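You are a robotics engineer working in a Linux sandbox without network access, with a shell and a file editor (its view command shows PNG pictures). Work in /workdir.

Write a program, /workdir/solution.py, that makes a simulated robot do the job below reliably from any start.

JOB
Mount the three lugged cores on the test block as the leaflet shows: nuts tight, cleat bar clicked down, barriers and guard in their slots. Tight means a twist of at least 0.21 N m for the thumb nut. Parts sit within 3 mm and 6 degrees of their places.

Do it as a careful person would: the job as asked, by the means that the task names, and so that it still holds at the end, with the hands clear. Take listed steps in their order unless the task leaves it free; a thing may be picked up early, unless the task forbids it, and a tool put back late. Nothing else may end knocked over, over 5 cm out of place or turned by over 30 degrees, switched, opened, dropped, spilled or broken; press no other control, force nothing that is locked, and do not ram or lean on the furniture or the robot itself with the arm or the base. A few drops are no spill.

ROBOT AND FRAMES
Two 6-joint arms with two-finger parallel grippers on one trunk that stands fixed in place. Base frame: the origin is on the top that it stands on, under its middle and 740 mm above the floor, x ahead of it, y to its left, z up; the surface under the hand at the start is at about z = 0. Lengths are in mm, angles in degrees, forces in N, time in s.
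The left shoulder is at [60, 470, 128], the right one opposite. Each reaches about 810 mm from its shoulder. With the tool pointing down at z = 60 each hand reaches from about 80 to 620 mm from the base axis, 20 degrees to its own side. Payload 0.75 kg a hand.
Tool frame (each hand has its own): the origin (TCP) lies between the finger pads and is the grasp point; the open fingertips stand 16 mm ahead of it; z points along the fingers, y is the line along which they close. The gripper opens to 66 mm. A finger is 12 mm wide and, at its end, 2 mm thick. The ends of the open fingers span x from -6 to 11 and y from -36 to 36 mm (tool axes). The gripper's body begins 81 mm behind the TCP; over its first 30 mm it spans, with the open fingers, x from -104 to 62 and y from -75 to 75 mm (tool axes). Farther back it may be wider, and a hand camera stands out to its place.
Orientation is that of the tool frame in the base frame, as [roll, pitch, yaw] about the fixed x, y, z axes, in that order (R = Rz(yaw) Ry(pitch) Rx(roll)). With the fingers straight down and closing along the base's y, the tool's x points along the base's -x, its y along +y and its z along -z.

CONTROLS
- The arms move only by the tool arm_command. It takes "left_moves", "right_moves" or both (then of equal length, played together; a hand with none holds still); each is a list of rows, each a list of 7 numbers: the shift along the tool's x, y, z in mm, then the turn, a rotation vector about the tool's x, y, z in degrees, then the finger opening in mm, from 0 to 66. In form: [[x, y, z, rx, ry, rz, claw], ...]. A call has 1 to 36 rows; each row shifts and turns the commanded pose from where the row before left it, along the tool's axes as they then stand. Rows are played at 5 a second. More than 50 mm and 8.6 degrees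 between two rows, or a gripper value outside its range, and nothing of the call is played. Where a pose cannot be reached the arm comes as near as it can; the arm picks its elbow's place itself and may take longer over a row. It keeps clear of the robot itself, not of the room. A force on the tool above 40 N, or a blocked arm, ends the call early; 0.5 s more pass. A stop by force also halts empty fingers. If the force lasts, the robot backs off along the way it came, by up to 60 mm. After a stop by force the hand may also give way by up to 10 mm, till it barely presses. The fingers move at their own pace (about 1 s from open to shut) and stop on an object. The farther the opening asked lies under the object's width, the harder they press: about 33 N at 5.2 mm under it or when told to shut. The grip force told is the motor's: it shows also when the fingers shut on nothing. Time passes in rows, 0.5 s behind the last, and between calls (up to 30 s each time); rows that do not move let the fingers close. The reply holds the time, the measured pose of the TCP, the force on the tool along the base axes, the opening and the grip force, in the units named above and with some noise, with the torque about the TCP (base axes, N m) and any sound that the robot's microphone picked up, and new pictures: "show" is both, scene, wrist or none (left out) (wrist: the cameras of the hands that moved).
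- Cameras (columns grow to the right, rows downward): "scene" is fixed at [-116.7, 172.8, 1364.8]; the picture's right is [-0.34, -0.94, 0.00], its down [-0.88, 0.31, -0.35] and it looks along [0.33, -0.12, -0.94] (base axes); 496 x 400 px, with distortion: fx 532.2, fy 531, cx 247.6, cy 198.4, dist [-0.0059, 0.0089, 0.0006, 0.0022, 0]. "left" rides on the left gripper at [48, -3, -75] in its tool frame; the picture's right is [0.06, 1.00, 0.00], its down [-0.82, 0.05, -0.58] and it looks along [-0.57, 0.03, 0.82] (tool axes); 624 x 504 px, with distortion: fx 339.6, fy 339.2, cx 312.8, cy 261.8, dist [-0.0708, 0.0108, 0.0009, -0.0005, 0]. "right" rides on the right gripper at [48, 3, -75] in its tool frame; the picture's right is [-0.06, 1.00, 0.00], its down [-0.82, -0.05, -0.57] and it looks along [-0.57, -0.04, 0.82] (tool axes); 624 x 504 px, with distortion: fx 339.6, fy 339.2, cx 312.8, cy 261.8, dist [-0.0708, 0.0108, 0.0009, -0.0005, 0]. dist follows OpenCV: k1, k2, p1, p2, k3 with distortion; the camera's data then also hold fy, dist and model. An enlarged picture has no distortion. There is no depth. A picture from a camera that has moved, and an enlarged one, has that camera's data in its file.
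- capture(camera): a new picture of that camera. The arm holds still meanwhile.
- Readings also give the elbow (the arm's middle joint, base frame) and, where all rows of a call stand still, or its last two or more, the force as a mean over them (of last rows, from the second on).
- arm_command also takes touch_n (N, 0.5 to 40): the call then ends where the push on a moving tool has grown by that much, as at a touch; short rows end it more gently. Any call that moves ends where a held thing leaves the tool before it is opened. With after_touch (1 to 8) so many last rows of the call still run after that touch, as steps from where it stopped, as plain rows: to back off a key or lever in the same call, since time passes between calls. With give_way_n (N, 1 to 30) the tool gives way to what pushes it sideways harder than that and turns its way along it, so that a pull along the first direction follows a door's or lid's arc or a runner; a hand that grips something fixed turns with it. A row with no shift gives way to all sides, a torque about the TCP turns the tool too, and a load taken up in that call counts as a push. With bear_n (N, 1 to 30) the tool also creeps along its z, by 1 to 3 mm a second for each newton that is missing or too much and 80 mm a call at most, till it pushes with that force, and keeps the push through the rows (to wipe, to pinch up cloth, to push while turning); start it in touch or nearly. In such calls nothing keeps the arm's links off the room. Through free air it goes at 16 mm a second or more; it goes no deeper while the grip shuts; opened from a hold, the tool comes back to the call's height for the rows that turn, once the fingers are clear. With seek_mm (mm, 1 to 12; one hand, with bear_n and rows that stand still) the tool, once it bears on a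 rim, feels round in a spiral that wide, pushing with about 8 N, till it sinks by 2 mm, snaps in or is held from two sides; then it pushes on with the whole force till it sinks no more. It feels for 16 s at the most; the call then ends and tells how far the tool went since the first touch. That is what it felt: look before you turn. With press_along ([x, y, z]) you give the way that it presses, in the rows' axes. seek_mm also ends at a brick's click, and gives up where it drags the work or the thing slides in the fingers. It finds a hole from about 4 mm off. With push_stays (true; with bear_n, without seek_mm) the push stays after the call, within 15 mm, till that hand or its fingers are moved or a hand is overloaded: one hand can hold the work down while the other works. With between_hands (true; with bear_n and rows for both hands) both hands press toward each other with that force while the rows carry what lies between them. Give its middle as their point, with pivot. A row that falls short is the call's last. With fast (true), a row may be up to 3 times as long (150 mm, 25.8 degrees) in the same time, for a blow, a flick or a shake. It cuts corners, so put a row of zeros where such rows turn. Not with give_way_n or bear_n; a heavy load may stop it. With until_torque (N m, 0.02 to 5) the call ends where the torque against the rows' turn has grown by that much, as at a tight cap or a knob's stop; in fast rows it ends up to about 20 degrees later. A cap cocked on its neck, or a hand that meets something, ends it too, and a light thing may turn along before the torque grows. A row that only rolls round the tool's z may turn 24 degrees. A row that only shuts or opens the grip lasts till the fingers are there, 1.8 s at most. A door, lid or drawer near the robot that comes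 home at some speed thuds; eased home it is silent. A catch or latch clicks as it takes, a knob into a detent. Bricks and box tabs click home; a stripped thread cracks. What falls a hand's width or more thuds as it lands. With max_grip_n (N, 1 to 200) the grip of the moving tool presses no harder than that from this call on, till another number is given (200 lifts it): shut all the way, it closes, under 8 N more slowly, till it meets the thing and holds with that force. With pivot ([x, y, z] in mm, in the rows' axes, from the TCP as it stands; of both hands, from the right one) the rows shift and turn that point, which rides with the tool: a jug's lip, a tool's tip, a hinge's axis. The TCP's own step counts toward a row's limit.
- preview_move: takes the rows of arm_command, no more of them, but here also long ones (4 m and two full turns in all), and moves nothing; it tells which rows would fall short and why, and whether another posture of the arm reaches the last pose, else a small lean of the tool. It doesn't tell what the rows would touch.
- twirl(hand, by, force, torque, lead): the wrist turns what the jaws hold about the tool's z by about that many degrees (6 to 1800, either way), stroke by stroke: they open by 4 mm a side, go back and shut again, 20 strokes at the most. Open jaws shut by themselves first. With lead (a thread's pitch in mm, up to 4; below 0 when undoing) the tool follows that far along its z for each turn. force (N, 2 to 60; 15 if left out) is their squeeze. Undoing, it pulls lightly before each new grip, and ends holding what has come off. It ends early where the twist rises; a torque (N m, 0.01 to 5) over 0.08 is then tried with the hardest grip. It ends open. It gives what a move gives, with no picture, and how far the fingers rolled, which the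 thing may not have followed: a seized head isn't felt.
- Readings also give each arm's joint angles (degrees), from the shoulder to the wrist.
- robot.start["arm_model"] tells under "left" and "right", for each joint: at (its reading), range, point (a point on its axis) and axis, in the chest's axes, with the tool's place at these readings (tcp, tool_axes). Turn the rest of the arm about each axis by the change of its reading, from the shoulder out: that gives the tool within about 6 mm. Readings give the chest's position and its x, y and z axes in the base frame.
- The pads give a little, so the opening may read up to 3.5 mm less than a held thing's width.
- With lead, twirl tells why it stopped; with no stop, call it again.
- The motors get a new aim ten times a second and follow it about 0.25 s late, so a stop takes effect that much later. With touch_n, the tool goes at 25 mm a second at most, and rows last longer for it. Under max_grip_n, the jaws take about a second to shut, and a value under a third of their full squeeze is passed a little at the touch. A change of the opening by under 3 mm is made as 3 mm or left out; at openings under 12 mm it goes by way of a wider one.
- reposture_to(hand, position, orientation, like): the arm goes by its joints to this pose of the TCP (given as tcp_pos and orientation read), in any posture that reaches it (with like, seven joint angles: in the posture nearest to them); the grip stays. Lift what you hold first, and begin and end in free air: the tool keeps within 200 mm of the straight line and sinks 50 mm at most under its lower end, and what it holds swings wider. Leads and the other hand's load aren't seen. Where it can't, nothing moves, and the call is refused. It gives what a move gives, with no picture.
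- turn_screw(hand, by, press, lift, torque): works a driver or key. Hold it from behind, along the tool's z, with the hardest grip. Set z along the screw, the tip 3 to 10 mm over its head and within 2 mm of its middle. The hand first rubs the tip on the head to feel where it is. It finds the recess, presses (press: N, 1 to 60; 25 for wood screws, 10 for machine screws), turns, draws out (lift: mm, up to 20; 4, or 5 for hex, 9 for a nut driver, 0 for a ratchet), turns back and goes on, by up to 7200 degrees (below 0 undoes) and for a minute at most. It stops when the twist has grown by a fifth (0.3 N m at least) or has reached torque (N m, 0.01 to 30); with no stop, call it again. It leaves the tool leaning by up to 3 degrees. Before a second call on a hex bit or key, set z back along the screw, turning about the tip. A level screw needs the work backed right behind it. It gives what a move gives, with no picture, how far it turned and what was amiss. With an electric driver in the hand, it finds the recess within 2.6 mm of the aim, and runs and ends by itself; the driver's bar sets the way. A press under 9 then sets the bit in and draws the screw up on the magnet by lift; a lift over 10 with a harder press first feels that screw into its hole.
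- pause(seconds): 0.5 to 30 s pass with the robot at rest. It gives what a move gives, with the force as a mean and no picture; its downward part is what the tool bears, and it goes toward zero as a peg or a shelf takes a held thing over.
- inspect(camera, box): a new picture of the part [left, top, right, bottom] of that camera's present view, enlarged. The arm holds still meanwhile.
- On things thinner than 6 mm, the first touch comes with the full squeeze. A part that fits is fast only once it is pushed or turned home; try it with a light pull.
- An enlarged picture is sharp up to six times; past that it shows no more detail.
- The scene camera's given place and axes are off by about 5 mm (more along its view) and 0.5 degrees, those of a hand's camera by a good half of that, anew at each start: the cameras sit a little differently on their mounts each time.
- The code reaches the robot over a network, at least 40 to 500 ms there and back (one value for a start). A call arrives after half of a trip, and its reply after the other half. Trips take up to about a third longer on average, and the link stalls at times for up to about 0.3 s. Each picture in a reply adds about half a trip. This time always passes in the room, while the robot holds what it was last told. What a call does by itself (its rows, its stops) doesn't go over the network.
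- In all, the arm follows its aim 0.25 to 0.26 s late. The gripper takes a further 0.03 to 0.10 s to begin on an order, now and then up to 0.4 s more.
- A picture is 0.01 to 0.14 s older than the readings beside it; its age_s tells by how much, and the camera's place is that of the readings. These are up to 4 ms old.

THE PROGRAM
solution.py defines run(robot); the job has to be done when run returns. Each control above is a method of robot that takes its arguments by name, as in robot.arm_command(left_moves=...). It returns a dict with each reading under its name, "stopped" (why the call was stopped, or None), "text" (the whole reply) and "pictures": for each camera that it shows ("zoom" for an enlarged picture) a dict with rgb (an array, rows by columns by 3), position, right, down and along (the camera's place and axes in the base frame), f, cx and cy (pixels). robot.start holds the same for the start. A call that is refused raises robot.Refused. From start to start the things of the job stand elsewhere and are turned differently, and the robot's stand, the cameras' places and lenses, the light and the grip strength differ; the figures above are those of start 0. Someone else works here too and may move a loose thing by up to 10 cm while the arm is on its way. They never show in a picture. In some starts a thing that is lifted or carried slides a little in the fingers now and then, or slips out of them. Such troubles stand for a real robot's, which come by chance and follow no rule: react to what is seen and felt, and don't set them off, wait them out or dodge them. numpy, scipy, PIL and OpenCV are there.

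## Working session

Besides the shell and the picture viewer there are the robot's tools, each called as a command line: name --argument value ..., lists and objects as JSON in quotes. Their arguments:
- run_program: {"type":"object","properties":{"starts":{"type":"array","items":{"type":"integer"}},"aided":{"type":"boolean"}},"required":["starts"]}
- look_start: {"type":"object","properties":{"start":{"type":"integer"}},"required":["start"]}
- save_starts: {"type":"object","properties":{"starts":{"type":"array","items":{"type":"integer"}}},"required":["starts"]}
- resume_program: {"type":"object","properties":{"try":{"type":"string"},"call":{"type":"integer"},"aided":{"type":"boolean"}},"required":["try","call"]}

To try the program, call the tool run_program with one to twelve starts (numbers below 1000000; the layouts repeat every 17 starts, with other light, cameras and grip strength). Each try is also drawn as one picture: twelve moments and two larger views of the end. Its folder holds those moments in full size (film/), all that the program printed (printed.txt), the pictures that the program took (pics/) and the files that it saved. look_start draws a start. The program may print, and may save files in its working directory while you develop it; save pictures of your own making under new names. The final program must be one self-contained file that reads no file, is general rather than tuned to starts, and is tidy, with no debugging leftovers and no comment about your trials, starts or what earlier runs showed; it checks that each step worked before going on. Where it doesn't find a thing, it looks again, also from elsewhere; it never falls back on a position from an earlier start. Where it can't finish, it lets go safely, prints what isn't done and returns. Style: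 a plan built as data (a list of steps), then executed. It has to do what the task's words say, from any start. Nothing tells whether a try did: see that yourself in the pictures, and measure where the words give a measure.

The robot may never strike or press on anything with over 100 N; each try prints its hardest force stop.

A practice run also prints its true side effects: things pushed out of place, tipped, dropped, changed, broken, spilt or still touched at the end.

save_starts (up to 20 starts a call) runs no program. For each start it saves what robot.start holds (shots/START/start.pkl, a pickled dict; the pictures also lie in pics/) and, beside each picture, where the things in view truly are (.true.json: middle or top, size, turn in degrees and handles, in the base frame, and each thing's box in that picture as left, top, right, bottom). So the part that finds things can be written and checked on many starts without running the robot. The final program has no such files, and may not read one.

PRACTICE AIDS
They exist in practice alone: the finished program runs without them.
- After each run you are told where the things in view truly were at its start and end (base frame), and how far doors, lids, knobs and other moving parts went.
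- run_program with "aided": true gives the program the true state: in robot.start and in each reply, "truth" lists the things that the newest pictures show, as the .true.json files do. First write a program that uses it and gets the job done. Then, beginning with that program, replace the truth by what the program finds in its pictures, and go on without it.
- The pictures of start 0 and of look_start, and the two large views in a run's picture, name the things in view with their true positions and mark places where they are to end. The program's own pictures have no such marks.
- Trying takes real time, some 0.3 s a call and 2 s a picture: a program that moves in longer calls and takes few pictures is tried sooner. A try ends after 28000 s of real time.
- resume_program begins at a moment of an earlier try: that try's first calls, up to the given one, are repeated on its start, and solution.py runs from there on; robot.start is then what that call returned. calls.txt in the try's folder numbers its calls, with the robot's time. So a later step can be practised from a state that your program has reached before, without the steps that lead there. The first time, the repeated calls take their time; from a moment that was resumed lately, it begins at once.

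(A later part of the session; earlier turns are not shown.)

```bash
cd /workdir && sed -n 830,1270p solution.py
```

```text
def slack_at(joints):
    """By how many degrees friction lets each joint trail its aim."""
    return np.array([0.3, 0.15 + 0.075 * abs(arm_loads(joints)[1]), 0.48, 0.1, 0.08, 0.28])


@cache
def gripper_boxes(opening):
    """Boxes round the gripper's rail, its cameras and slices of the tapering fingers."""
    boxes = [[(-27, -77, -104), (27, 77, -71)], [(-112, -27, -142), (-58, 27, -90)],
             [(-60, -23, -142), (22, 23, -84)], [(22, -11, -98), (65, 11, -70)]]
    for low, high in itertools.pairwise((0, 5, 11, 22, 34, 48, 61, 74, 88)):
        for side in (-1, 1):
            ys = sorted(side * (opening / 2 + y) for y in (0.09 * low, min(2 + 0.48 * high, 31)))
            boxes.append([(max(-2 - 0.36 * high, -29), ys[0], FINGER_TIP - high),
                          (min(9 + 0.3 * high, 30), ys[1], FINGER_TIP - low)])
    return np.array(boxes, float)


class Hand:
    """One arm with its gripper and camera. Poses and joint angles here are the calibrated ones."""

    def __init__(self, robot, side):
        self.robot, self.side = robot, side
        self.sign = 1 if side == "left" else -1
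        self.shoulder = np.array([60.0, 470.0 * self.sign, 128.0])
        self.offsets, self.drag = np.zeros(6), np.zeros(6)
        self.opening, self.held, self.table = OPEN, None, None
        self.read(robot.start)
        self.eye = inverse(self.tool) @ Picture(robot.start["pictures"][side]).pose
        self.table = self.picture(robot.start["pictures"][side]).table_colour()

    def read(self, reply):
        """Takes a reply's readings; the TCP's pose refines the coarsely rounded joint angles."""
        angles = np.array(reply[f"{self.side}_joint angles"], float)[[0, 1, 3, 4, 5, 6]]
        angles[[0, 3, 5]] *= -self.sign
        frames = arm_frames(self.shoulder, angles)
        tool = frames[-1]
        turned = Rotation.from_euler("xyz", reply[f"{self.side}_orientation"], degrees=True)
        error = np.r_[reply[f"{self.side}_tcp_pos"] - tool[:3, 3],
                      (turned * Rotation.from_matrix(tool[:3, :3].T)).as_rotvec(degrees=True)]
        slope, weights = arm_jacobian(frames, tool[:3, 3]), sureness(0.12, 0.05)
        self.readings = angles + np.linalg.solve(slope.T @ weights @ slope + np.eye(6) / 0.04 ** 2,
                                                 slope.T @ weights @ error)
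        self.width = reply[f"{self.side}_grip_width"]
        self.reply = reply

    @property
    def joints(self):
        return self.readings + self.offsets

    @property
    def tool(self):
        return self.pose_at(self.joints)

    @property
    def twist(self):
        """The torque, in N m, that the last joint works against as it rolls forward."""
        return -np.dot(self.reply[f"{self.side}_torque"], self.tool[:3, 2])

    @property
    def push(self):
        """The force that the tool bears down with; in free air, friction makes that a few newtons."""
        return self.reply[f"{self.side}_ft_force"][2]

    def pose_at(self, joints):
        return arm_frames(self.shoulder, joints)[-1]

    def joints_for(self, pose):
        """Joint angles for a pose of the tool, or None where it is out of reach."""
        joints = arm_joints(self.shoulder, pose)
        return joints if joints is not None and self.leeway(joints) >= 0 else None

    def leeway(self, joints):
        readings = (joints - self.offsets) * (self.sign, 1, 1, 1, 1, 1)
        return min((readings - JOINT_RANGE[0]).min(), (JOINT_RANGE[1] - readings).min())

    def bodies(self, joints, opening):
        """The arm's boxes, as pairs of a pose and the boxes that ride on it."""
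        return list(zip(arm_frames(self.shoulder, joints), map(np.array, (*LINK_BOXES, gripper_boxes(round(opening))))))

    @property
    def corners(self):
        """The corners of each of the arm's boxes, where they are now."""
        return np.vstack([apply(pose, corners_of(boxes)) for pose, boxes in self.bodies(self.joints, self.width)])

    # Moving

    def play(self, rows, **options):
        rows = [[*map(float, row), float(self.opening)] for row in rows]
        width = self.width
        try:
            reply = self.robot.arm_command(**{f"{self.side}_moves": rows}, show="none", **options)
        except self.robot.Refused as refusal:
            raise Trouble(f"a move was refused ({refusal})") from refusal
        self.read(reply)
        if self.held and self.opening == 0 and (self.width < 1.2 or self.width < width - 6):
            part, self.held, self.drag = self.held[0], None, np.zeros(6)
            raise Trouble(f"the {part.kind.name} slipped out of the fingers")
        return reply

    def aim_for(self, readings, drag):
        """The pose to ask for: past the sag, and past the slack on the side that each joint drags on."""
        return self.pose_at(readings - SAG * arm_loads(readings) + drag * slack_at(readings))

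    def follow(self, path, regrip=False, **options):
        """Runs through a list of joint angles, the fingers moving first if asked; tells if it got there."""
        while len(path):
            before, there, drag, rows = self.readings, self.readings, self.drag, [np.zeros(6)] * regrip
            aim = self.aim_for(there, drag)
            while len(path) and len(rows) < 33:
                step, path = path[0] - self.offsets - there, path[1:]
                moves = (abs(step) > 0.07) | (step * drag > 0)
                there, drag = there + step * moves, np.where(moves, np.sign(step), drag)
                last, aim = aim, self.aim_for(there, drag)
                rows += split_row(inverse(last) @ aim)
            reply = self.play(rows + [np.zeros(6)], **options)
            short = "out of reach" in reply["text"] and gap(self.pose_at(self.readings), self.pose_at(there))[0] > 14
            if reply["stopped"] or short:
                self.drag = np.zeros(6)
                return False
            slack = slack_at(there)
            self.drag = np.where(abs(self.readings - before) > 2 * slack, drag,
                                 np.clip(drag + (there - self.readings) / slack, -1, 1))
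        return True

    def line_to(self, pose, step):
        """Joint angles along the straight line to a pose, in steps of so many mm."""
        start, twist = self.tool, between(self.tool, pose)
        count = int(max(np.linalg.norm(twist[:3]), 4 * np.linalg.norm(twist[3:])) / step) + 1
        path = [arm_joints(self.shoulder, start @ to_pose(twist * k / count)) for k in range(1, count + 1)]
        if any(joints is None or self.leeway(joints) < -4 for joints in path):
            raise Trouble(f"the {self.side} arm can't reach that far")
        return path

    def glide(self, pose, step=8.0, **options):
        return self.follow(self.line_to(pose, step), **options)

    def slide(self, way, run_up=False):
        """Shifts the TCP by a vector without turning the aim, since the robot turns an aim only roughly."""
        before, frames = self.readings, arm_frames(self.shoulder, self.joints)
        slope, slack = wrist_jacobian(self.joints), slack_at(before)[:3]
        shoulder = arm_jacobian(frames, frames[-1][:3, 3])[:3, 1]
        stuck = np.clip(np.linalg.solve(slope - np.outer(shoulder, Y), way)[1],
                        -slack[1] * (1 + self.drag[1]), slack[1] * (1 - self.drag[1]))
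        step, count = np.linalg.solve(slope, way + stuck * shoulder), int(np.linalg.norm(way) / 3) + 1
        steps = [step - RUN_UP, NONE, RUN_UP / 2, RUN_UP / 2] if run_up else [step / count] * count
        to_row = self.aim_for(before, self.drag)[:3, :3].T @ wrist_jacobian(before)
        free = not self.play([np.r_[to_row @ step, NONE] for step in (*steps, NONE)])["stopped"]
        lag = step + run_up * RUN_UP - (self.readings - before)[:3]
        self.drag = free * np.r_[np.clip(self.drag[:3] + lag / slack, -1, 1), self.drag[3:]]
        return free

    def settle(self, pose, point=NONE, within=0.5, degrees=1.0):
        """Brings a point of the tool to its place, each time by the same run-up, so that friction acts alike."""
        slides = None
        for ease in np.linspace(1, 3, 21):
            error = apply(pose, point) - apply(self.tool, point)
            turned = self.tool[:3, :3] @ between(self.tool, pose)[3:] / ease
            if slides is None or np.linalg.norm(turned[:2]) > min(2 * degrees, 1.5) or abs(turned[2]) > degrees:
                goal, back = self.line_to(pose, np.inf)[-1], np.array([0.3, 0.2, 0.6, 0, -0.8, 0.3])
                free, slides = self.follow([goal - back, goal - back, goal - back / 2, goal]), 0
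            elif slides and np.linalg.norm(error[:2]) < within * ease and abs(error[2]) < 1.2 * np.sqrt(ease):
                return
            else:
                free, slides = self.slide(0.6 * error, run_up=True), slides + 1
            if not free:
                break
        raise Trouble(f"the {self.side} arm can't get there")

    def rise(self, mm, step=6.0, **options):
        return self.glide(shift(z=mm) @ self.tool, step, **options)

    def back_off(self, most=LIFT):
        """Goes straight up, by less where the arm doesn't reach that high."""
        for mm in np.arange(most, 0, -5):
            if self.joints_for(shift(z=mm) @ self.tool) is not None:
                return self.rise(mm)

    def lower_to(self, z, push=9):
        """Goes straight down to a height, or till it pushes so hard; tells if it is about there.

        It stops short at first, so as not to overshoot.
        """
        free = self.sink(self.tool[2, 3] - z - 1.5)
        short = self.tool[2, 3] - z
        if free and short > 0.5 and self.push < push:
            free = self.sink(min(short, 4))
        return free and self.tool[2, 3] - z < 6.5

    def sink(self, mm):
        return self.slide(-mm * Z)

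    def press(self, newtons, **options):
        """Bears straight down."""
        self.drag = np.zeros(6)
        return self.play(np.zeros((15, 6)), bear_n=newtons, press_along=[*map(float, -self.tool[2, :3])], **options)

    def grip(self, opening, **options):
        self.opening = opening
        self.play(np.zeros((3, 6)), **options)

    # Looking

    def look(self):
        return self.picture(self.robot.capture(camera=self.side)["pictures"][self.side])

    def picture(self, data):
        """A picture of this hand's camera, with the fingers masked."""
        picture = Picture(data, self.table)
        picture.pose = self.tool @ self.eye
        for side in (-1, 1):
            outer, back, front, rear, inner = finger_corners(self.width - 1.2, side) + (0.3, 0, 0.3)
            outline = np.array([back + 1.3 * (outer - back), back, front, rear, rear + 1.4 * (inner - rear)])
            rays = apply(inverse(self.eye), outline)
            rays /= rays[:, 2:]
            rays = np.vstack([(1.5 * side, min(rays[0, 1], -0.1), 1), rays,
                              (rays[-1, 0], 1.2, 1), (1.5 * side, 1.2, 1)])
            rays = np.vstack([np.linspace(a, b, 8) for a, b in itertools.pairwise(rays)])
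            cv2.fillPoly(picture.hidden, [np.round(picture.project(100 * rays)).astype(np.int32)], 1)
        return picture


def split_row(move):
    """Rows within the robot's limits that add up to a move."""
    twist = to_twist(move)
    count = int(max(np.linalg.norm(twist[:3]) / 48, np.linalg.norm(twist[3:]) / 8.4)) + 1
    poses = [to_pose(twist * k / count) for k in range(count + 1)]
    return [between(a, b) for a, b in itertools.pairwise(poses)]


# ---------------------------------------------------------------------------------------- parts

ROUGH = 5.0


@dataclass(eq=False)
class Grasp:
    """The tool's pose in a part's frame, the part's width there, and how awkward that hold is.

    One that costs ROUGH or more will do to move a part about, but not to fit it.
    """
    pose: np.ndarray
    width: float
    cost: float


def grasps_at(point, yaw, width, pitches, cost=0.0, rolls=(0,), depth=5.0, ahead=3.0):
    """Holds that pinch a point so deep inside the fingertips, with the tool leaning in various ways."""
    return [Grasp(level(*point, yaw) @ DOWN @ turn(0, roll) @ turn(1, pitch)
                  @ shift(-ahead, 0, depth - abs(roll) / 6 - FINGER_TIP),
                  width, cost + abs(pitch) / 25 + ROUGH * bool(roll))
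            for pitch in sorted({sign * pitch for pitch in pitches for sign in (-1, 1)}) for roll in rolls]


@dataclass
class Pinch:
    """Holds for a fallen part: the fingers close along a frame's y axis and come from any side."""
    frame: np.ndarray
    width: float
    cost: float = 0.0
    depth: float = 5.0
    aheads: tuple = (3.0,)
    pitches: tuple = tuple(np.arange(0, 360, 7.5))

    def grasps(self):
        return [Grasp(self.frame @ turn(2, yaw) @ DOWN @ turn(1, pitch) @ shift(-ahead, 0, self.depth - FINGER_TIP),
                      self.width, self.cost) for yaw, pitch, ahead in grid((0, 180), self.pitches, self.aheads)]


@dataclass
class Fallen:
    """What it takes to set a part upright again: its edges as seen from any side, the holds that it
    offers, and the turns in which it may be let go on the way, the upright one first."""
    shape: Shape
    pinches: list
    turns: list

    @cached_property
    def grasps(self):
        body = solids([(np.eye(4), self.shape.boxes)])
        return [grasp for pinch in self.pinches for grasp in pinch.grasps()
                if clearance(solids([(grasp.pose, gripper_boxes(round(grasp.width) + 2))]), body) > 0]

    @cached_property
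    def rests(self):
        """The part on the table in each of those turns, above the origin."""
        middle = self.shape.outer_box[0].mean(0)
        poses = [turned @ shift(*-middle) for turned in self.turns]
        return [shift(z=-self.shape.heights(pose)[0]) @ pose for pose in poses]


@dataclass(eq=False)
class Kind:
    """A sort of part.

    period: it looks the same after this turn. least_score, least_share: of a colour match that is
    worth a closer look, and of its edges that this has to meet. entry: how far above its place it
    meets the block. lead: its point that has to go in first. yaw_play: how exactly it has to be
    turned for that. play: how far off its place it may be let go. clear: how far above a grasp the
    fingertips are clear of it. lookalikes: poses relative to it that a picture may be taken for.
    """
    name: str
    shape: Shape
    grasps: list
    fallen: Fallen
    period: float
    least_score: float
    least_share: float
    count: int = 1
    entry: float = 0.0
    lead: tuple = (0, 0, 0)
    yaw_play: float = 1.0
    play: float = 2.5
    clear: float = 16.0
    lookalikes: list = field(default_factory=list)

    @property
    def middle(self):
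        return self.shape.outer_box[0].mean(0)

    @property
    def yaws(self):
        return np.arange(0, self.period, 6 if self.period > 90 else 90)

    def edges_at(self, pose):
        return self.shape if tilt_of(pose) < 15 else self.fallen.shape

    def accepts(self, fit, leniency=1.0):
        return fit.share > leniency * self.least_share and fit.met > 25

    def turns(self, pose):
        return [pose @ turn(2, yaw) for yaw in np.arange(0, 360, self.period)]

    def nearest_turn(self, pose, like):
        """The same placing of the part, described by the frame that is nearest to another."""
        yaw = yaw_of(inverse(pose) @ like)
        return pose @ turn(2, yaw if self is NUT else yaw - wrap(yaw, self.period))


@dataclass(eq=False)
class Part:
    """One part: its pose if that is known, and the name of the step that has mounted it, if one has.

    doubtful: unless it is mounted by then, it has to be looked at again at the next stocktaking.
    fallen: it may lie in any way, and is to be set upright on the table before it is fitted.
    """
    kind: Kind
    pose: np.ndarray = None
    mounted: str = ""
    doubtful: bool = False
    fallen: bool = False
    last_seen: np.ndarray = None
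    failed_holds: list = field(default_factory=list)


LEANS = (0, 8, 14, 20, 27, 34, 40, 46, 52)
ALONG_X, ALONG_Z, TIP_CORNERS = turn(2, 90), turn(0, 90), (0.4, 3.8, 7.3)
CORE_GRASPS = [grasp for y, yaw, cost in ((-2, 90, 0), (-2, -90, 2.5), (-32, 90, ROUGH), (-32, -90, ROUGH))
               for grasp in grasps_at((0, y, 9), yaw, 18, LEANS, cost, rolls=(0, -12, 12))]
CORE_PINCHES = [Pinch(shift(0, y, 9) @ turn(1, roll) @ ALONG_X, 14 if y > 10 else 18, abs(y + 10) / 20, 2.5,
                      pitches=(0, -18, 18, -36, 36)) for y, roll in grid((-2, -32, -66, 31), np.arange(0, 360, 10))]
LUG_PINCHES = [Pinch(shift(0, LUG_HOLE, 2) @ ALONG_X, 21, 5, 3), Pinch(shift(0, LUG_HOLE, 2) @ ALONG_Z, 4, 5, 3)]
CORE_LOOKALIKES = [about((0, -32.25, 9), turn(2, yaw) @ turn(1, roll))
                   for yaw, roll in grid((0, 180), range(0, 360, 30))]
CORE_TURNS = [turn(1, roll) for roll in (0, 35, -35, 100, -100, 130, -130, 180)]
NUT_GRASPS = [replace(grasp, cost=grasp.cost + ramp(grasp.pose[0, 2], 0.4, 0.8))
              for grasp in grasps_at((0, 0, 12), 0, 29, (*LEANS, 24, 30), ahead=1)]
CORES = {paint: Kind(f"{paint} core", core_shape(paint), CORE_GRASPS,
                     Fallen(fallen_core_shape(paint), CORE_PINCHES + LUG_PINCHES, CORE_TURNS),
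                     360, 0.55, 0.75, entry=18, lead=(0, 40, 0), yaw_play=0.6, lookalikes=CORE_LOOKALIKES)
         for paint in PHASES}
NUT = Kind("thumb nut", nut_shape(), NUT_GRASPS,
           Fallen(nut_shape(),
                  [Pinch(shift(z=12), 29, depth=4), Pinch(shift(z=9.5), 29, 0.3, 3),
                   Pinch(shift(z=2.5), 18, 4, 2, TIP_CORNERS), Pinch(shift(z=9) @ ALONG_Z, 18, 1.5, 2, pitches=(0,))],
                  [turn(0, roll) for roll in (0, 90, 180)]),
           6, 0.55, 0.75, count=3, entry=3, yaw_play=5, play=1.3, lookalikes=[about((0, 0, 12), turn(0, 180))])
BAR = Kind("cleat bar", bar_shape(),
           grasps_at((0, 0, 20), 0, 16, LEANS, depth=4) + grasps_at((0, 0, 20), 90, 44, LEANS, 2, depth=4),
           Fallen(fallen_bar_shape(),
                  [Pinch(shift(z=18.5) @ ALONG_X, 44, depth=4), Pinch(shift(z=20), 16, depth=4),
                   Pinch(shift(z=12) @ ALONG_Z, 24, 0.5, 3), Pinch(shift(z=5.5), 22, 0.5, 3),
                   Pinch(shift(60, 0, 5.5) @ ALONG_Z, 11, 2, 3), Pinch(shift(60, 0, 5.5), 22, 2, 3)],
                  [turn(0, roll) for roll in (0, 45, 90, 140, 180)]),
           180, 0.6, 0.68, entry=12, yaw_play=0.6, clear=13,
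           lookalikes=[about((0, 0, 5.5), turn(0, roll)) for roll in range(45, 360, 45)])
BARRIER = Kind("barrier", barrier_shape(), grasps_at((0, 0, 42), 90, 4, LEANS, depth=9),
               Fallen(fallen_barrier_shape(),
                      [Pinch(shift(z=30) @ ALONG_X, 4, depth=-12),
                       *(Pinch(shift(0, y, 30) @ ALONG_Z, 60, 1 + abs(y) / 20, 0.7, TIP_CORNERS)
                         for y in (0, -24, 24))],
                      [np.eye(4), turn(0, 90), turn(1, 90)]),
               180, 0.3, 0.55, count=2, entry=14, clear=30, lookalikes=[about((0, 0, 30), turn(0, 90))])
GUARD = Kind("guard", guard_shape(), grasps_at((0, 0, 82), 0, 16, LEANS) + grasps_at((0, 0, 82), 90, 50, LEANS, 2),
             Fallen(fallen_guard_shape(),
                    [Pinch(shift(z=83) @ ALONG_X, 50), Pinch(shift(z=83), 16),
                     Pinch(shift(OUTER_SLOT, 0, 33) @ ALONG_X, 4, 3, -10)],
                    [turn(0, roll) for roll in (0, 90, 140, 180)]),
             180, 0.55, 0.75, entry=14, yaw_play=0.3, clear=20)
HOLDER = Kind("holder", holder_shape(), [], None, 180, 0.4, 0.65)
KINDS = (GUARD, HOLDER, BARRIER, BAR, *CORES.values(), NUT)
BLOCK, LEAFLET, STOCKED_HOLDER = block_shape(), leaflet_shape(), stocked_holder_shape()
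BLOCK_PAINTS = np.array([box for x in PHASES.values()
                         for box in ([(x - 15, -37, 12), (x + 15, -7, 13)],
                                     [(x - 13, STUD_Y - 13, 27), (x + 13, STUD_Y + 13, 33)])])

WORK_ROOM = np.array([[(-135, -100, 0), (135, 100, 120)]], float)
TABLE_LOW, TABLE_HIGH = (-80, -680), (680, 680)
STAND = np.array([[(-45, -45, 0), (45, 45, 80)], [(-175, -55, 640), (-55, 55, 770)]]
                 + [[(-38 - 0.3 * z, -22, z + 80), (22 - 0.3 * z, 22, z + 140)] for z in range(0, 560, 60)]
                 + [box for y in (-470, 470) for box in ([(-45, y - 105, 0), (165, y + 105, 25)],
                                                         [(-150, y - 55, 0), (130, y + 55, 75)])], float)


# ---------------------------------------------------------------------------------- finding ways

def solids(bodies):
    """Middles, axes and half sizes of all boxes of some bodies, each given as a pose and its boxes."""
    bodies = [(pose, boxes) for pose, boxes in bodies if len(boxes)]
    return (np.vstack([apply(pose, boxes.mean(1)) for pose, boxes in bodies]),
            np.concatenate([np.broadcast_to(pose[:3, :3], (len(boxes), 3, 3)) for pose, boxes in bodies]),
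            np.vstack([(boxes[:, 1] - boxes[:, 0]) / 2 for _, boxes in bodies]))


def clearance(first, second, enough=60.0):
    """The least distance between two sets of boxes, or a little less; below zero where they overlap."""
    (middles, axes, halves), (other_middles, other_axes, other_halves) = first, second
    apart = other_middles - middles[:, None]
    sizes = np.linalg.norm(halves, axis=1)[:, None] + np.linalg.norm(other_halves, axis=1)
    i, j = np.nonzero(np.linalg.norm(apart, axis=2) < sizes + enough)
    cosines = abs(axes[i].transpose(0, 2, 1) @ other_axes[j])
    apart, halves, other_halves = apart[i, j, None], halves[i], other_halves[j]
    gaps = np.stack([abs(apart @ axes[i])[:, 0] - halves - (cosines @ other_halves[..., None])[..., 0],
                     abs(apart @ other_axes[j])[:, 0] - other_halves - (halves[:, None] @ cosines)[:, 0]])
    return (np.linalg.norm(np.maximum(gaps, 0), axis=2) + np.minimum(gaps.max(2), 0)).max(0).min(initial=enough)


@cache
def gripper_corners(opening):
    fingers = [finger_corners(opening, side) for side in (-1, 1)]
```

```bash
cd /workdir && sed -n 1270,1720p solution.py
```

```text
    fingers = [finger_corners(opening, side) for side in (-1, 1)]
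    return np.vstack([*fingers, *corners_of(gripper_boxes(opening)[:4] + [[-3], [3]])])


def height_over_table(tool, opening):
    """How far the gripper's lowest corner is above the table."""
    return apply(tool, gripper_corners(round(opening)))[:, 2].min()


def is_from_above(tool, opening):
    """Whether the fingers point down steeply enough, and at most graze the table."""
    return tool[2, 2] < -0.55 and height_over_table(tool, opening) > -1.2


def room_at_base(hand, joints):
    """How far the gripper is from the space that the robot keeps free round the arm's own base."""
    corners = apply(hand.pose_at(joints - hand.offsets), corners_of(gripper_boxes(OPEN)))
    x, y, z = (corners - hand.shoulder * (1, 1, 0)).T
    return np.hypot(np.maximum(np.hypot(x, y) - 80, 0), np.maximum(z - 70, 0)).min() - 27


def room_at(hand, joints, obstacles):
    """The clearance of the forearm, the gripper and what it holds, the table included."""
    bodies = hand.bodies(joints, hand.width)[2:]
    tool = bodies[-1][0]
    lowest = height_over_table(tool, hand.width)
    if hand.held:
        part, hold = hand.held
        bodies.append((tool @ hold, part.kind.shape.bulk))
        lowest = min(lowest, apply(tool @ hold, corners_of(part.kind.shape.bulk))[..., 2].min())
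    return min(clearance(solids(bodies), obstacles), lowest, room_at_base(hand, joints) + 12)


def drawn_in(hand, joints, height, radius):
    """The same posture of the hand, raised to a height and drawn toward the shoulder as needed."""
    pose = hand.pose_at(joints)
    pose[2, 3] = max(pose[2, 3], height)
    outward = turn(2, joints[0])[:3, 0]
    first = max((pose[:3, 3] - hand.shoulder) @ outward - radius, 0)
    for back in np.arange(first, first + 300, 20):
        found = hand.joints_for(shift(*-back * outward) @ pose)
        if found is not None:
            return found
    return joints


def find_way(hand, goal, obstacles):
    """Joint angles along the shortest clear way to a posture, spaced closely where room is tight."""
    levers, start, ways = np.array([9, 9, 7, 4, 4, 2.2]), hand.joints, []
    for height, radius in itertools.product((0, 110, 150, 190, 240, 300), (900, 450, 350, 270)):
        stops = [start, drawn_in(hand, start, height, radius), drawn_in(hand, goal, height, radius), goal]
        legs = [np.linspace(a, b, int(np.max(abs(b - a) * levers) / 9) + 2)[1:] for a, b in itertools.pairwise(stops)
                if not np.allclose(a, b)]
        ways.append(np.vstack(legs or [goal]))
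    ends, best = [room_at(hand, joints, obstacles) for joints in (start, goal)], (-np.inf, None, None)
    for way in sorted(ways, key=len):
        steps = np.arange(len(way))
        need = np.minimum(np.minimum(ends[0] + 1.5 * steps, ends[1] + 1.5 * steps[::-1]) - 1, 28)
        rooms = []
        for joints, wanted in zip(way, need):
            rooms.append(room_at(hand, joints, obstacles))
            if rooms[-1] - wanted <= best[0]:
                break
        else:
            best = (np.min(rooms - need), way, np.array(rooms))
            if best[0] >= 0:
                break
    _, way, rooms = best
    if rooms.min() < min(*ends, 4) - 2:
        raise Trouble(f"the {hand.side} arm has no clear way")
    speeds = np.minimum(np.clip(rooms / 14, 1, 4), 1 + np.minimum(np.arange(len(way)), np.arange(len(way))[::-1]) / 3)
    times = np.cumsum(1 / speeds)
    ticks = np.linspace(0, times[-1], int(times[-1]) + 1)[1:]
    return np.array([np.interp(ticks, times, angles) for angles in way.T]).T


@dataclass
class Reach:
    """A hand at a part's place: the part's pose, the tool's, and the opening that has room there."""
    cost: float
    place: np.ndarray = None
    tool: np.ndarray = None
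    opening: float = OPEN


def rate_reach(hand, grasp, place, obstacles, lift):
    """How well a hand can come straight down to hold a part at a place, and go up again."""
    tool = place @ grasp.pose
    if not is_from_above(tool, grasp.width):
        return Reach(np.inf)
    postures = [hand.joints_for(shift(z=height) @ tool) for height in (0, lift)]
    if any(joints is None for joints in postures):
        return Reach(np.inf)
    at_base = min(room_at_base(hand, joints) for joints in postures)
    if at_base < -13:
        return Reach(np.inf)
    leeways = [min(hand.leeway(joints), (170 - abs(joints[5])) / 3) for joints in postures]
    strain = (2 * ramp(min(leeways), 7, 0) ** 2 + 2.5 * ramp(postures[0][2], 75, 25) ** 2 + abs(postures[0][5]) / 900
              + 4 * abs(tool[2, 1]) + 11 * ramp(at_base, 8, -13) ** 2)
    options = []
    for spare, cost in ((22, 0), (14, 0.15), (8, 0.5)):
        opening = min(grasp.width + spare, OPEN)
        arms = [hand.bodies(joints, opening) for joints in postures]
        room = min(min(clearance(solids(arm[2:]), obstacles), clearance(solids(arm[4:]), solids(arm[:2])) - 22)
                   for arm in arms)
        if room > -2 and is_from_above(tool, opening):
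            cost += (2 * ramp(room, 14, 0) ** 2 + 6 * ramp(room, 0, -2)
                     + 2 * ramp(height_over_table(tool, opening), 1, -1.2))
            options.append(Reach(strain + cost, place, tool, opening))
        if room > 14 and options:
            break
    return min(options, key=lambda reach: reach.cost, default=Reach(np.inf))


def best_reach(hand, kind, grasp, place, obstacles, lift):
    return min((rate_reach(hand, grasp, turned, obstacles, lift) for turned in kind.turns(place)),
               key=lambda reach: reach.cost)


# ---------------------------------------------------------------------------------- calibration

class Calibration:
    """The block's pose, joint offsets and camera mounts that explain all sightings so far."""

    def __init__(self, hands, block):
        self.hands, self.mounts = hands, [hand.eye for hand in hands]
        self.guess = np.r_[block[:2, 3], yaw_of(block), np.zeros(24)]
        self.spread = np.r_[25, 25, 3, np.tile([1.5, 2, 2, 3, 3, 3, 2.5, 2.5, 2.5, 0.3, 0.3, 0.3], 2)]
        self.values, self.sightings, self.block = self.guess, [], block

    def add(self, hand, picture, fit, of_block=True):
        """Takes in a fit of the block, or of the hand's own fingers."""
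        scatter = np.linalg.inv(fit.information + sureness(50, 20)) + np.linalg.inv(sureness(0.25, 0.08))
        self.sightings.append((self.hands.index(hand), hand.readings if of_block else None,
                               inverse(picture.pose) @ fit.pose, np.linalg.cholesky(np.linalg.inv(scatter)).T))

    def unpack(self, values):
        arms = values[3:].reshape(2, 2, 6)
        eyes = [mount @ to_pose(twist) for mount, twist in zip(self.mounts, arms[:, 1])]
        return level(*values[:2], 0, values[2]), arms[:, 0], eyes

    def misfits(self, values):
        block, offsets, eyes = self.unpack(values)
        errors = [(values - self.guess) / self.spread]
        for i, readings, seen, weights in self.sightings:
            thing = np.eye(4) if readings is None else inverse(self.hands[i].pose_at(readings + offsets[i])) @ block
            errors.append(weights @ between(eyes[i] @ seen, thing))
        return np.concatenate(errors)

    def solve(self):
        self.values = least_squares(self.misfits, self.values, loss="soft_l1", f_scale=2.5,
                                    x_scale=self.spread, max_nfev=25).x
        self.block, offsets, eyes = self.unpack(self.values)
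        for hand, offset, eye in zip(self.hands, offsets, eyes):
            hand.offsets, hand.eye = offset, eye


# ---------------------------------------------------------------------------------------- bench

def views_of(point, pitches, rolls=(0,)):
    """Ways to look down on a spot from all round, so that it lies at a point of the tool's frame."""
    return [Grasp(turn(2, yaw) @ DOWN @ turn(0, roll) @ turn(1, pitch) @ inverse(shift(*point)), OPEN,
                  (abs(pitch) + abs(roll)) / 30)
            for yaw, pitch, roll in grid(np.arange(0, 360, 30), pitches, rolls)]


PART_VIEWS = views_of((-45, 0, 140), (0, -18, 18, 36))
WIDE_VIEWS = views_of((-130, 0, 260), (0, -18, 18))
BLOCK_VIEWS = views_of((-65, 0, 180), (-14, 0, 14, 28), (-16, 0, 16))
SIDE_VIEWS = views_of((-65, 0, 190), (-32, -22, 56, 66))
ON_TABLE = sureness((5, 5, 1.2), (0.7, 0.7, 5))


class Bench:
    """What is known about the things on the table, and the looks and moves that find it out."""

    def __init__(self, robot):
        self.robot = robot
        self.hands = [Hand(robot, side) for side in ("left", "right")]
        self.block = self.leaflet = self.calm_scene = None
        self.scene_error = np.eye(4)
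        self.parts = [Part(kind) for kind in KINDS for _ in range(kind.count)]
        self.surveyed = False

    def things(self, *without):
        """Shapes and poses of what is known to be on the table."""
        things = [(BLOCK, self.block), (LEAFLET, self.leaflet)]
        things += [(part.kind.shape, part.pose) for part in self.parts if part not in without]
        return [(shape, pose) for shape, pose in things if pose is not None]

    def obstacles(self, *without, also=()):
        bodies = [(np.eye(4), STAND)] + [(pose, shape.bulk) for shape, pose in self.things(*without)]
        if not self.surveyed:
            bodies.append((np.eye(4), np.array([[(*TABLE_LOW, 0), (*TABLE_HIGH, 95)]])))
        return solids([*bodies, *also])

    # Moving about

    def other(self, hand):
        return self.hands[hand is self.hands[0]]

    def move(self, hand, tool):
        goal = hand.joints_for(tool)
        if goal is None:
            raise Trouble(f"the {hand.side} arm can't reach that far")
        other = self.other(hand)
        obstacles = self.obstacles(also=other.bodies(other.joints, other.width))
        if not hand.follow(find_way(hand, goal, obstacles)):
            raise Trouble(f"the {hand.side} arm was stopped on its way")

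    def park(self, hand):
        rest = shift(270, 490 * hand.sign, 270) @ DOWN
        if gap(hand.tool, rest)[0] > 40:
            self.move(hand, rest)

    def travel(self, hand, tool):
        self.park(self.other(hand))
        self.move(hand, tool)

    def view(self, point, views=PART_VIEWS, unlike=()):
        """A picture of a point by the hand that gets there best, from elsewhere than some other pictures."""
        obstacles, options = self.obstacles(), []
        for hand, view in itertools.product(self.hands, views):
            reach = rate_reach(hand, view, shift(*point), obstacles, 0)
            if reach.cost < np.inf and not hand.held:
                way = np.linalg.norm(hand.joints_for(reach.tool) - hand.joints) / 400
                alike = sum(5 * ramp(gap(reach.tool @ hand.eye, other.pose)[0], 170, 0) for other in unlike)
                options.append((view.cost + reach.cost + way + alike, hand, reach.tool))
        if not options:
            return None
        _, hand, tool = min(options, key=lambda option: option[0])
        hand.opening = OPEN
        self.travel(hand, tool)
        return hand.look()

    def view_beside(self, holder, point):
        """The other hand's picture of what a hand holds, seen along its pinch as nearly as can be."""
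        hand = self.other(holder)
        obstacles, options = self.obstacles(also=holder.bodies(holder.joints, holder.width)), []
        for view in SIDE_VIEWS:
            tool = shift(*point) @ view.pose
            joints = hand.joints_for(tool)
            if joints is not None and hand.leeway(joints) > 4 and room_at(hand, joints, obstacles) > 30:
                sight = unit(point - (tool @ hand.eye)[:3, 3])
                near = unit(point - hand.shoulder) @ sight
                options.append((abs(sight @ holder.tool[:3, 1]) + 0.5 * near, tool))
        if not options:
            return None
        hand.opening = OPEN
        self.move(hand, max(options, key=lambda option: option[0])[1])
        picture = hand.look().without(holder.corners)
        self.park(hand)
        return picture

    def overview(self):
        """The scene camera's picture, with the arms out of the way and masked."""
        for hand in self.hands:
            self.park(hand)
        picture = Picture(self.robot.capture(camera="scene")["pictures"]["scene"])
        picture.pose = self.scene_error @ picture.pose
        picture.hide([*corners_of(STAND), *self.hands[0].corners, *self.hands[1].corners])
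        picture.table = picture.table_colour()
        return picture

    # The block

    def prepare(self):
        """Finds the leaflet and the block, and calibrates both arms and all cameras on the block."""
        scene, yaws = self.overview(), np.arange(0, 360, 4)
        score, leaflet = find_shape(LEAFLET, scene, (-400, -500), (850, 500), 8, yaws)[0]
        self.leaflet, self.calm_scene = leaflet if score > 0.35 else None, scene
        from_elsewhere = (self.view((330, y, 0), WIDE_VIEWS) for y in (0, 200, -200))
        for picture in filter(None, itertools.chain([scene], from_elsewhere)):
            for _, block in find_shape(BLOCK, picture, (80, -400), (560, 400), 6, yaws, count=2):
                if self.calibrate(block):
                    self.scene_error = shift(*(self.block - block)[:3, 3] * (picture is scene))
                    self.leaflet = None if self.leaflet is None else self.scene_error @ leaflet
                    return
        raise Trouble("the test block wasn't found", patience=2)

    def calibrate(self, block):
        calibration = Calibration(self.hands, block)
        for hand in self.hands:
            picture = Picture(self.robot.start["pictures"][hand.side])
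            picture.pose = hand.eye
            fingers = fingers_shape(self.robot.start[f"{hand.side}_grip_width"])
            fit = fit_shape(fingers, [picture], np.eye(4), sureness(2.5, 0.25), (28, 20, 12, 6, 3, 2))
            if fit.share > 0.6:
                calibration.add(hand, picture, fit, of_block=False)
        for hand in self.hands:
            tried, good = [], 0
            while good < 6 and len(tried) < 3 + 2 * good:
                tool = self.next_block_view(hand, calibration.block, tried)
                if tool is None:
                    return False
                self.travel(hand, tool)
                tried.append(hand.joints)
                picture = hand.look()
                fit = self.sight_block(picture, calibration.block)
                if fit.share > 0.5 and fit.met > 90:
                    calibration.add(hand, picture, fit)
                    calibration.solve()
                    good += 1
            if good < 4:
                return False
        self.block = calibration.block
        return True

    def next_block_view(self, hand, block, tried):
        """The easiest view of the block at first, then the one that differs most from those tried."""
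        obstacles, options = self.obstacles(), []
        for view in BLOCK_VIEWS:
            tool = block @ shift(z=20) @ view.pose
            joints = hand.joints_for(tool)
            if joints is None or hand.leeway(joints) < 5 or abs(joints[5]) > 130:
                continue
            if room_at(hand, joints, obstacles) > 35:
                novelty = [np.linalg.norm((joints - other) * (2, 2, 2, 1, 1, 0.5)) for other in tried]
                options.append((min(novelty, default=-view.cost - abs(joints[5]) / 200), tool))
        return max(options, key=lambda option: option[0], default=(0, None))[1]

    @staticmethod
    def sight_block(picture, guess):
        """Fits the block to a hand camera's picture, which may be some centimetres off."""
        middle, yaws = guess[:2, 3], yaw_of(guess) + np.arange(-12, 13, 3)
        starts = guess, find_shape(BLOCK, picture, middle - 60, middle + 60, 4, yaws)[0][1]
        fits = [fit_shape(BLOCK, [picture], start, sureness(20, 5), reaches) for start in starts
                for reaches in ((20, 14, 10, 7, 5, 3, 2), (10, 7, 5, 3, 2))]
        return max(fits, key=lambda fit: fit.met)

    def block_in(self, picture, *others):
        """The block's pose as a hand camera sees it from there, which cancels the arm's own errors."""
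        fit = fit_shape(BLOCK, [picture], self.block, sureness(0.8, 0.2), (6, 4, 3, 2), [*self.things()[1:], *others])
        return fit.pose if fit.share > 0.45 and fit.met > 12 else self.block

    # The parts

    def block_slots(self):
        """The poses that a barrier has in the block's slots."""
        return [self.block @ shift(x, STUD_Y, SLOT_FLOOR) for x in (-INNER_SLOT, INNER_SLOT, -OUTER_SLOT, OUTER_SLOT)]

    def slots(self):
        """The same for the holder's slots, and once the work has begun, for all slots."""
        holders = [part.pose for part in self.parts if part.kind is HOLDER and part.pose is not None]
        in_holders = [pose @ shift(x, 0, SLOT_FLOOR) for pose in holders for x in (-HOLDER_SLOT, HOLDER_SLOT)]
        return in_holders + (self.block_slots() if self.surveyed else [])

    def movable(self):
        """The loose parts that may be put elsewhere on the table."""
        return [part for part in self.parts
                if part.pose is not None and not part.mounted and part.kind not in (HOLDER, BARRIER)]

    def is_over_block(self, part):
        return clearance(solids([(part.pose, part.kind.shape.bulk)]), solids([(self.block, WORK_ROOM)])) < -8

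    def is_taken(self, pose, part, kind):
        """Whether another part of that kind is known to be there."""
        return any(other is not part and other.kind is kind and other.pose is not None
                   and gap(other.pose, pose)[0] < 22 for other in self.parts)

    def spot(self, part, picture, guess, radius=30):
        """The best fit of the part near a guess in a hand camera's picture."""
        kind, middle = part.kind, guess[:2, 3]

        def fits_from(starts):
            return [fit_shape(shape, [picture], start, ON_TABLE, (10, 6, 4, 3, 2), self.things(part))
                    for shape in ((kind.shape, STOCKED_HOLDER) if kind is HOLDER else (kind.shape,))
                    for start in starts if not self.is_taken(start, part, kind)]

        fits = fits_from([guess])
        if kind is not BARRIER:
            found = find_shape(kind.shape, picture, middle - radius, middle + radius, 3, kind.yaws, count=2)
            alikes = [alike for alike in kind.lookalikes if tilt_of(alike) < 1] or [np.eye(4)]
            fits += fits_from([pose @ alike for score, pose in found if score > 0.3 for alike in alikes])
            rough = max(fits, key=lambda fit: fit.merit, default=Fit(guess)).pose
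            fits += fits_from([rough @ shift(x, y) for x, y in ((-7, 0), (7, 0), (0, -7), (0, 7))])
        return max(fits, key=lambda fit: (kind.accepts(fit), fit.merit), default=Fit(guess))

    def find(self, part, guesses):
        """Looks closely at one guess after another, in doubt from other sides too, until one is the part."""
        kind = part.kind
        for guess in guesses:
            pictures = []
            while len(pictures) < 3 and not self.is_taken(guess, part, kind):
                pictures.append(self.view(guess[:3, 3] + (0, 0, 10), unlike=pictures))
                fit = self.spot(part, pictures[-1], guess) if pictures[-1] else Fit(guess)
                if kind.accepts(fit) and gap(fit.pose, guess)[0] < 30:
                    part.pose = fit.pose
                    return
                if not kind.accepts(fit, leniency=0.8):
                    break
                guess = fit.pose
        part.pose = None

    def unexplained(self, part, picture):
        """A picture without the known things that have one of a part's paints."""
        alike = [apply(pose, corners_of(shape.bulk)) for shape, pose in self.things(part)[1:]
                 if shape is LEAFLET or set(shape.main_paints) & set(part.kind.shape.main_paints)]
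        return picture.without(np.vstack([corners_of(STAND), apply(self.block, corners_of(BLOCK_PAINTS)), *alike]))

    def find_fallen(self, part, point, tries=2):
        """Finds a part that may lie in any way near a point, from three sides."""
        kind, shape, others, pictures = part.kind, part.kind.fallen.shape, self.things(part), []
        likely, part.pose = [part.pose, *(self.slots() if kind is BARRIER else ())], None
        for _ in range(3):
            pictures += filter(None, [self.view(point, unlike=pictures)])
        masked = [self.unexplained(part, picture) for picture in pictures]
        blobs = paint_blobs(shape, masked, (*point[:2] - 110, 2), (*point[:2] + 110, 110)) if pictures else []
        fits = [fit_shape(shape, pictures, pose, sureness(2, 6), (12, 8, 5, 3, 2), others)
                for pose in likely if pose is not None and not self.is_taken(pose, part, kind)]
        for blob in blobs[:2] or [None]:
            starts = poses_on_blob(shape, masked, blob, kind.fallen.rests) if blob else [fit.pose for fit in fits]
            fit = max([fit_anyhow(shape, pictures, starts, kind.lookalikes, others), *fits], key=lambda fit: fit.merit)
            pose = right_way_up(kind, fit.pose)
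            if fit.share > 0.8 * kind.least_share and fit.met > 70 and not self.is_taken(pose, part, kind):
                part.pose = grounded(kind, pose)
                part.fallen = not self.stands_well(kind, part.pose)
                self.set_leaflet_behind(part)
                middle = apply(part.pose, kind.middle)
                if tries > 1 and np.linalg.norm((middle - point)[:2]) > 45:
                    self.find_fallen(part, middle, tries - 1)
                return

    def set_leaflet_behind(self, part):
        """The leaflet's place is known only roughly, but it can't be where a part was seen to lie."""
        body = solids([(part.pose, part.kind.shape.boxes)])
        poses = [] if self.leaflet is None else [self.leaflet @ shift(y=y) for y in range(0, 25, 2)]
        self.leaflet = next((pose for pose in poses if clearance(body, solids([(pose, LEAFLET.bulk)])) > 1),
                            self.leaflet)

    def stands_well(self, kind, pose):
        """Whether a part is upright on the table, or a barrier in a slot."""
        if kind is BARRIER:
            return tilt_of(pose) < 18 and any(gap(pose, slot)[0] < 5 for slot in self.slots())
        return tilt_of(pose) < 15 and kind.shape.heights(pose)[1] < kind.shape.heights(np.eye(4))[1] + 3

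    def look_again(self, part):
        """Whatever has moved a round part may also have rolled it over, which one picture doesn't always show."""
        part.last_seen = apply(part.pose, part.kind.middle)
        if part.fallen or part.kind in (NUT, *CORES.values()):
            self.find_fallen(part, part.last_seen)
        else:
            self.find(part, [part.pose])

    def search_upright(self, picture):
        """Follows up what looks like the missing parts in a wide picture."""
        if self.leaflet is not None:
            picture = picture.without(apply(self.leaflet, corners_of(LEAFLET.bulk)))
        for kind in KINDS:
            missing = [part for part in self.missing() if part.kind is kind and not part.fallen]
            if missing:
```

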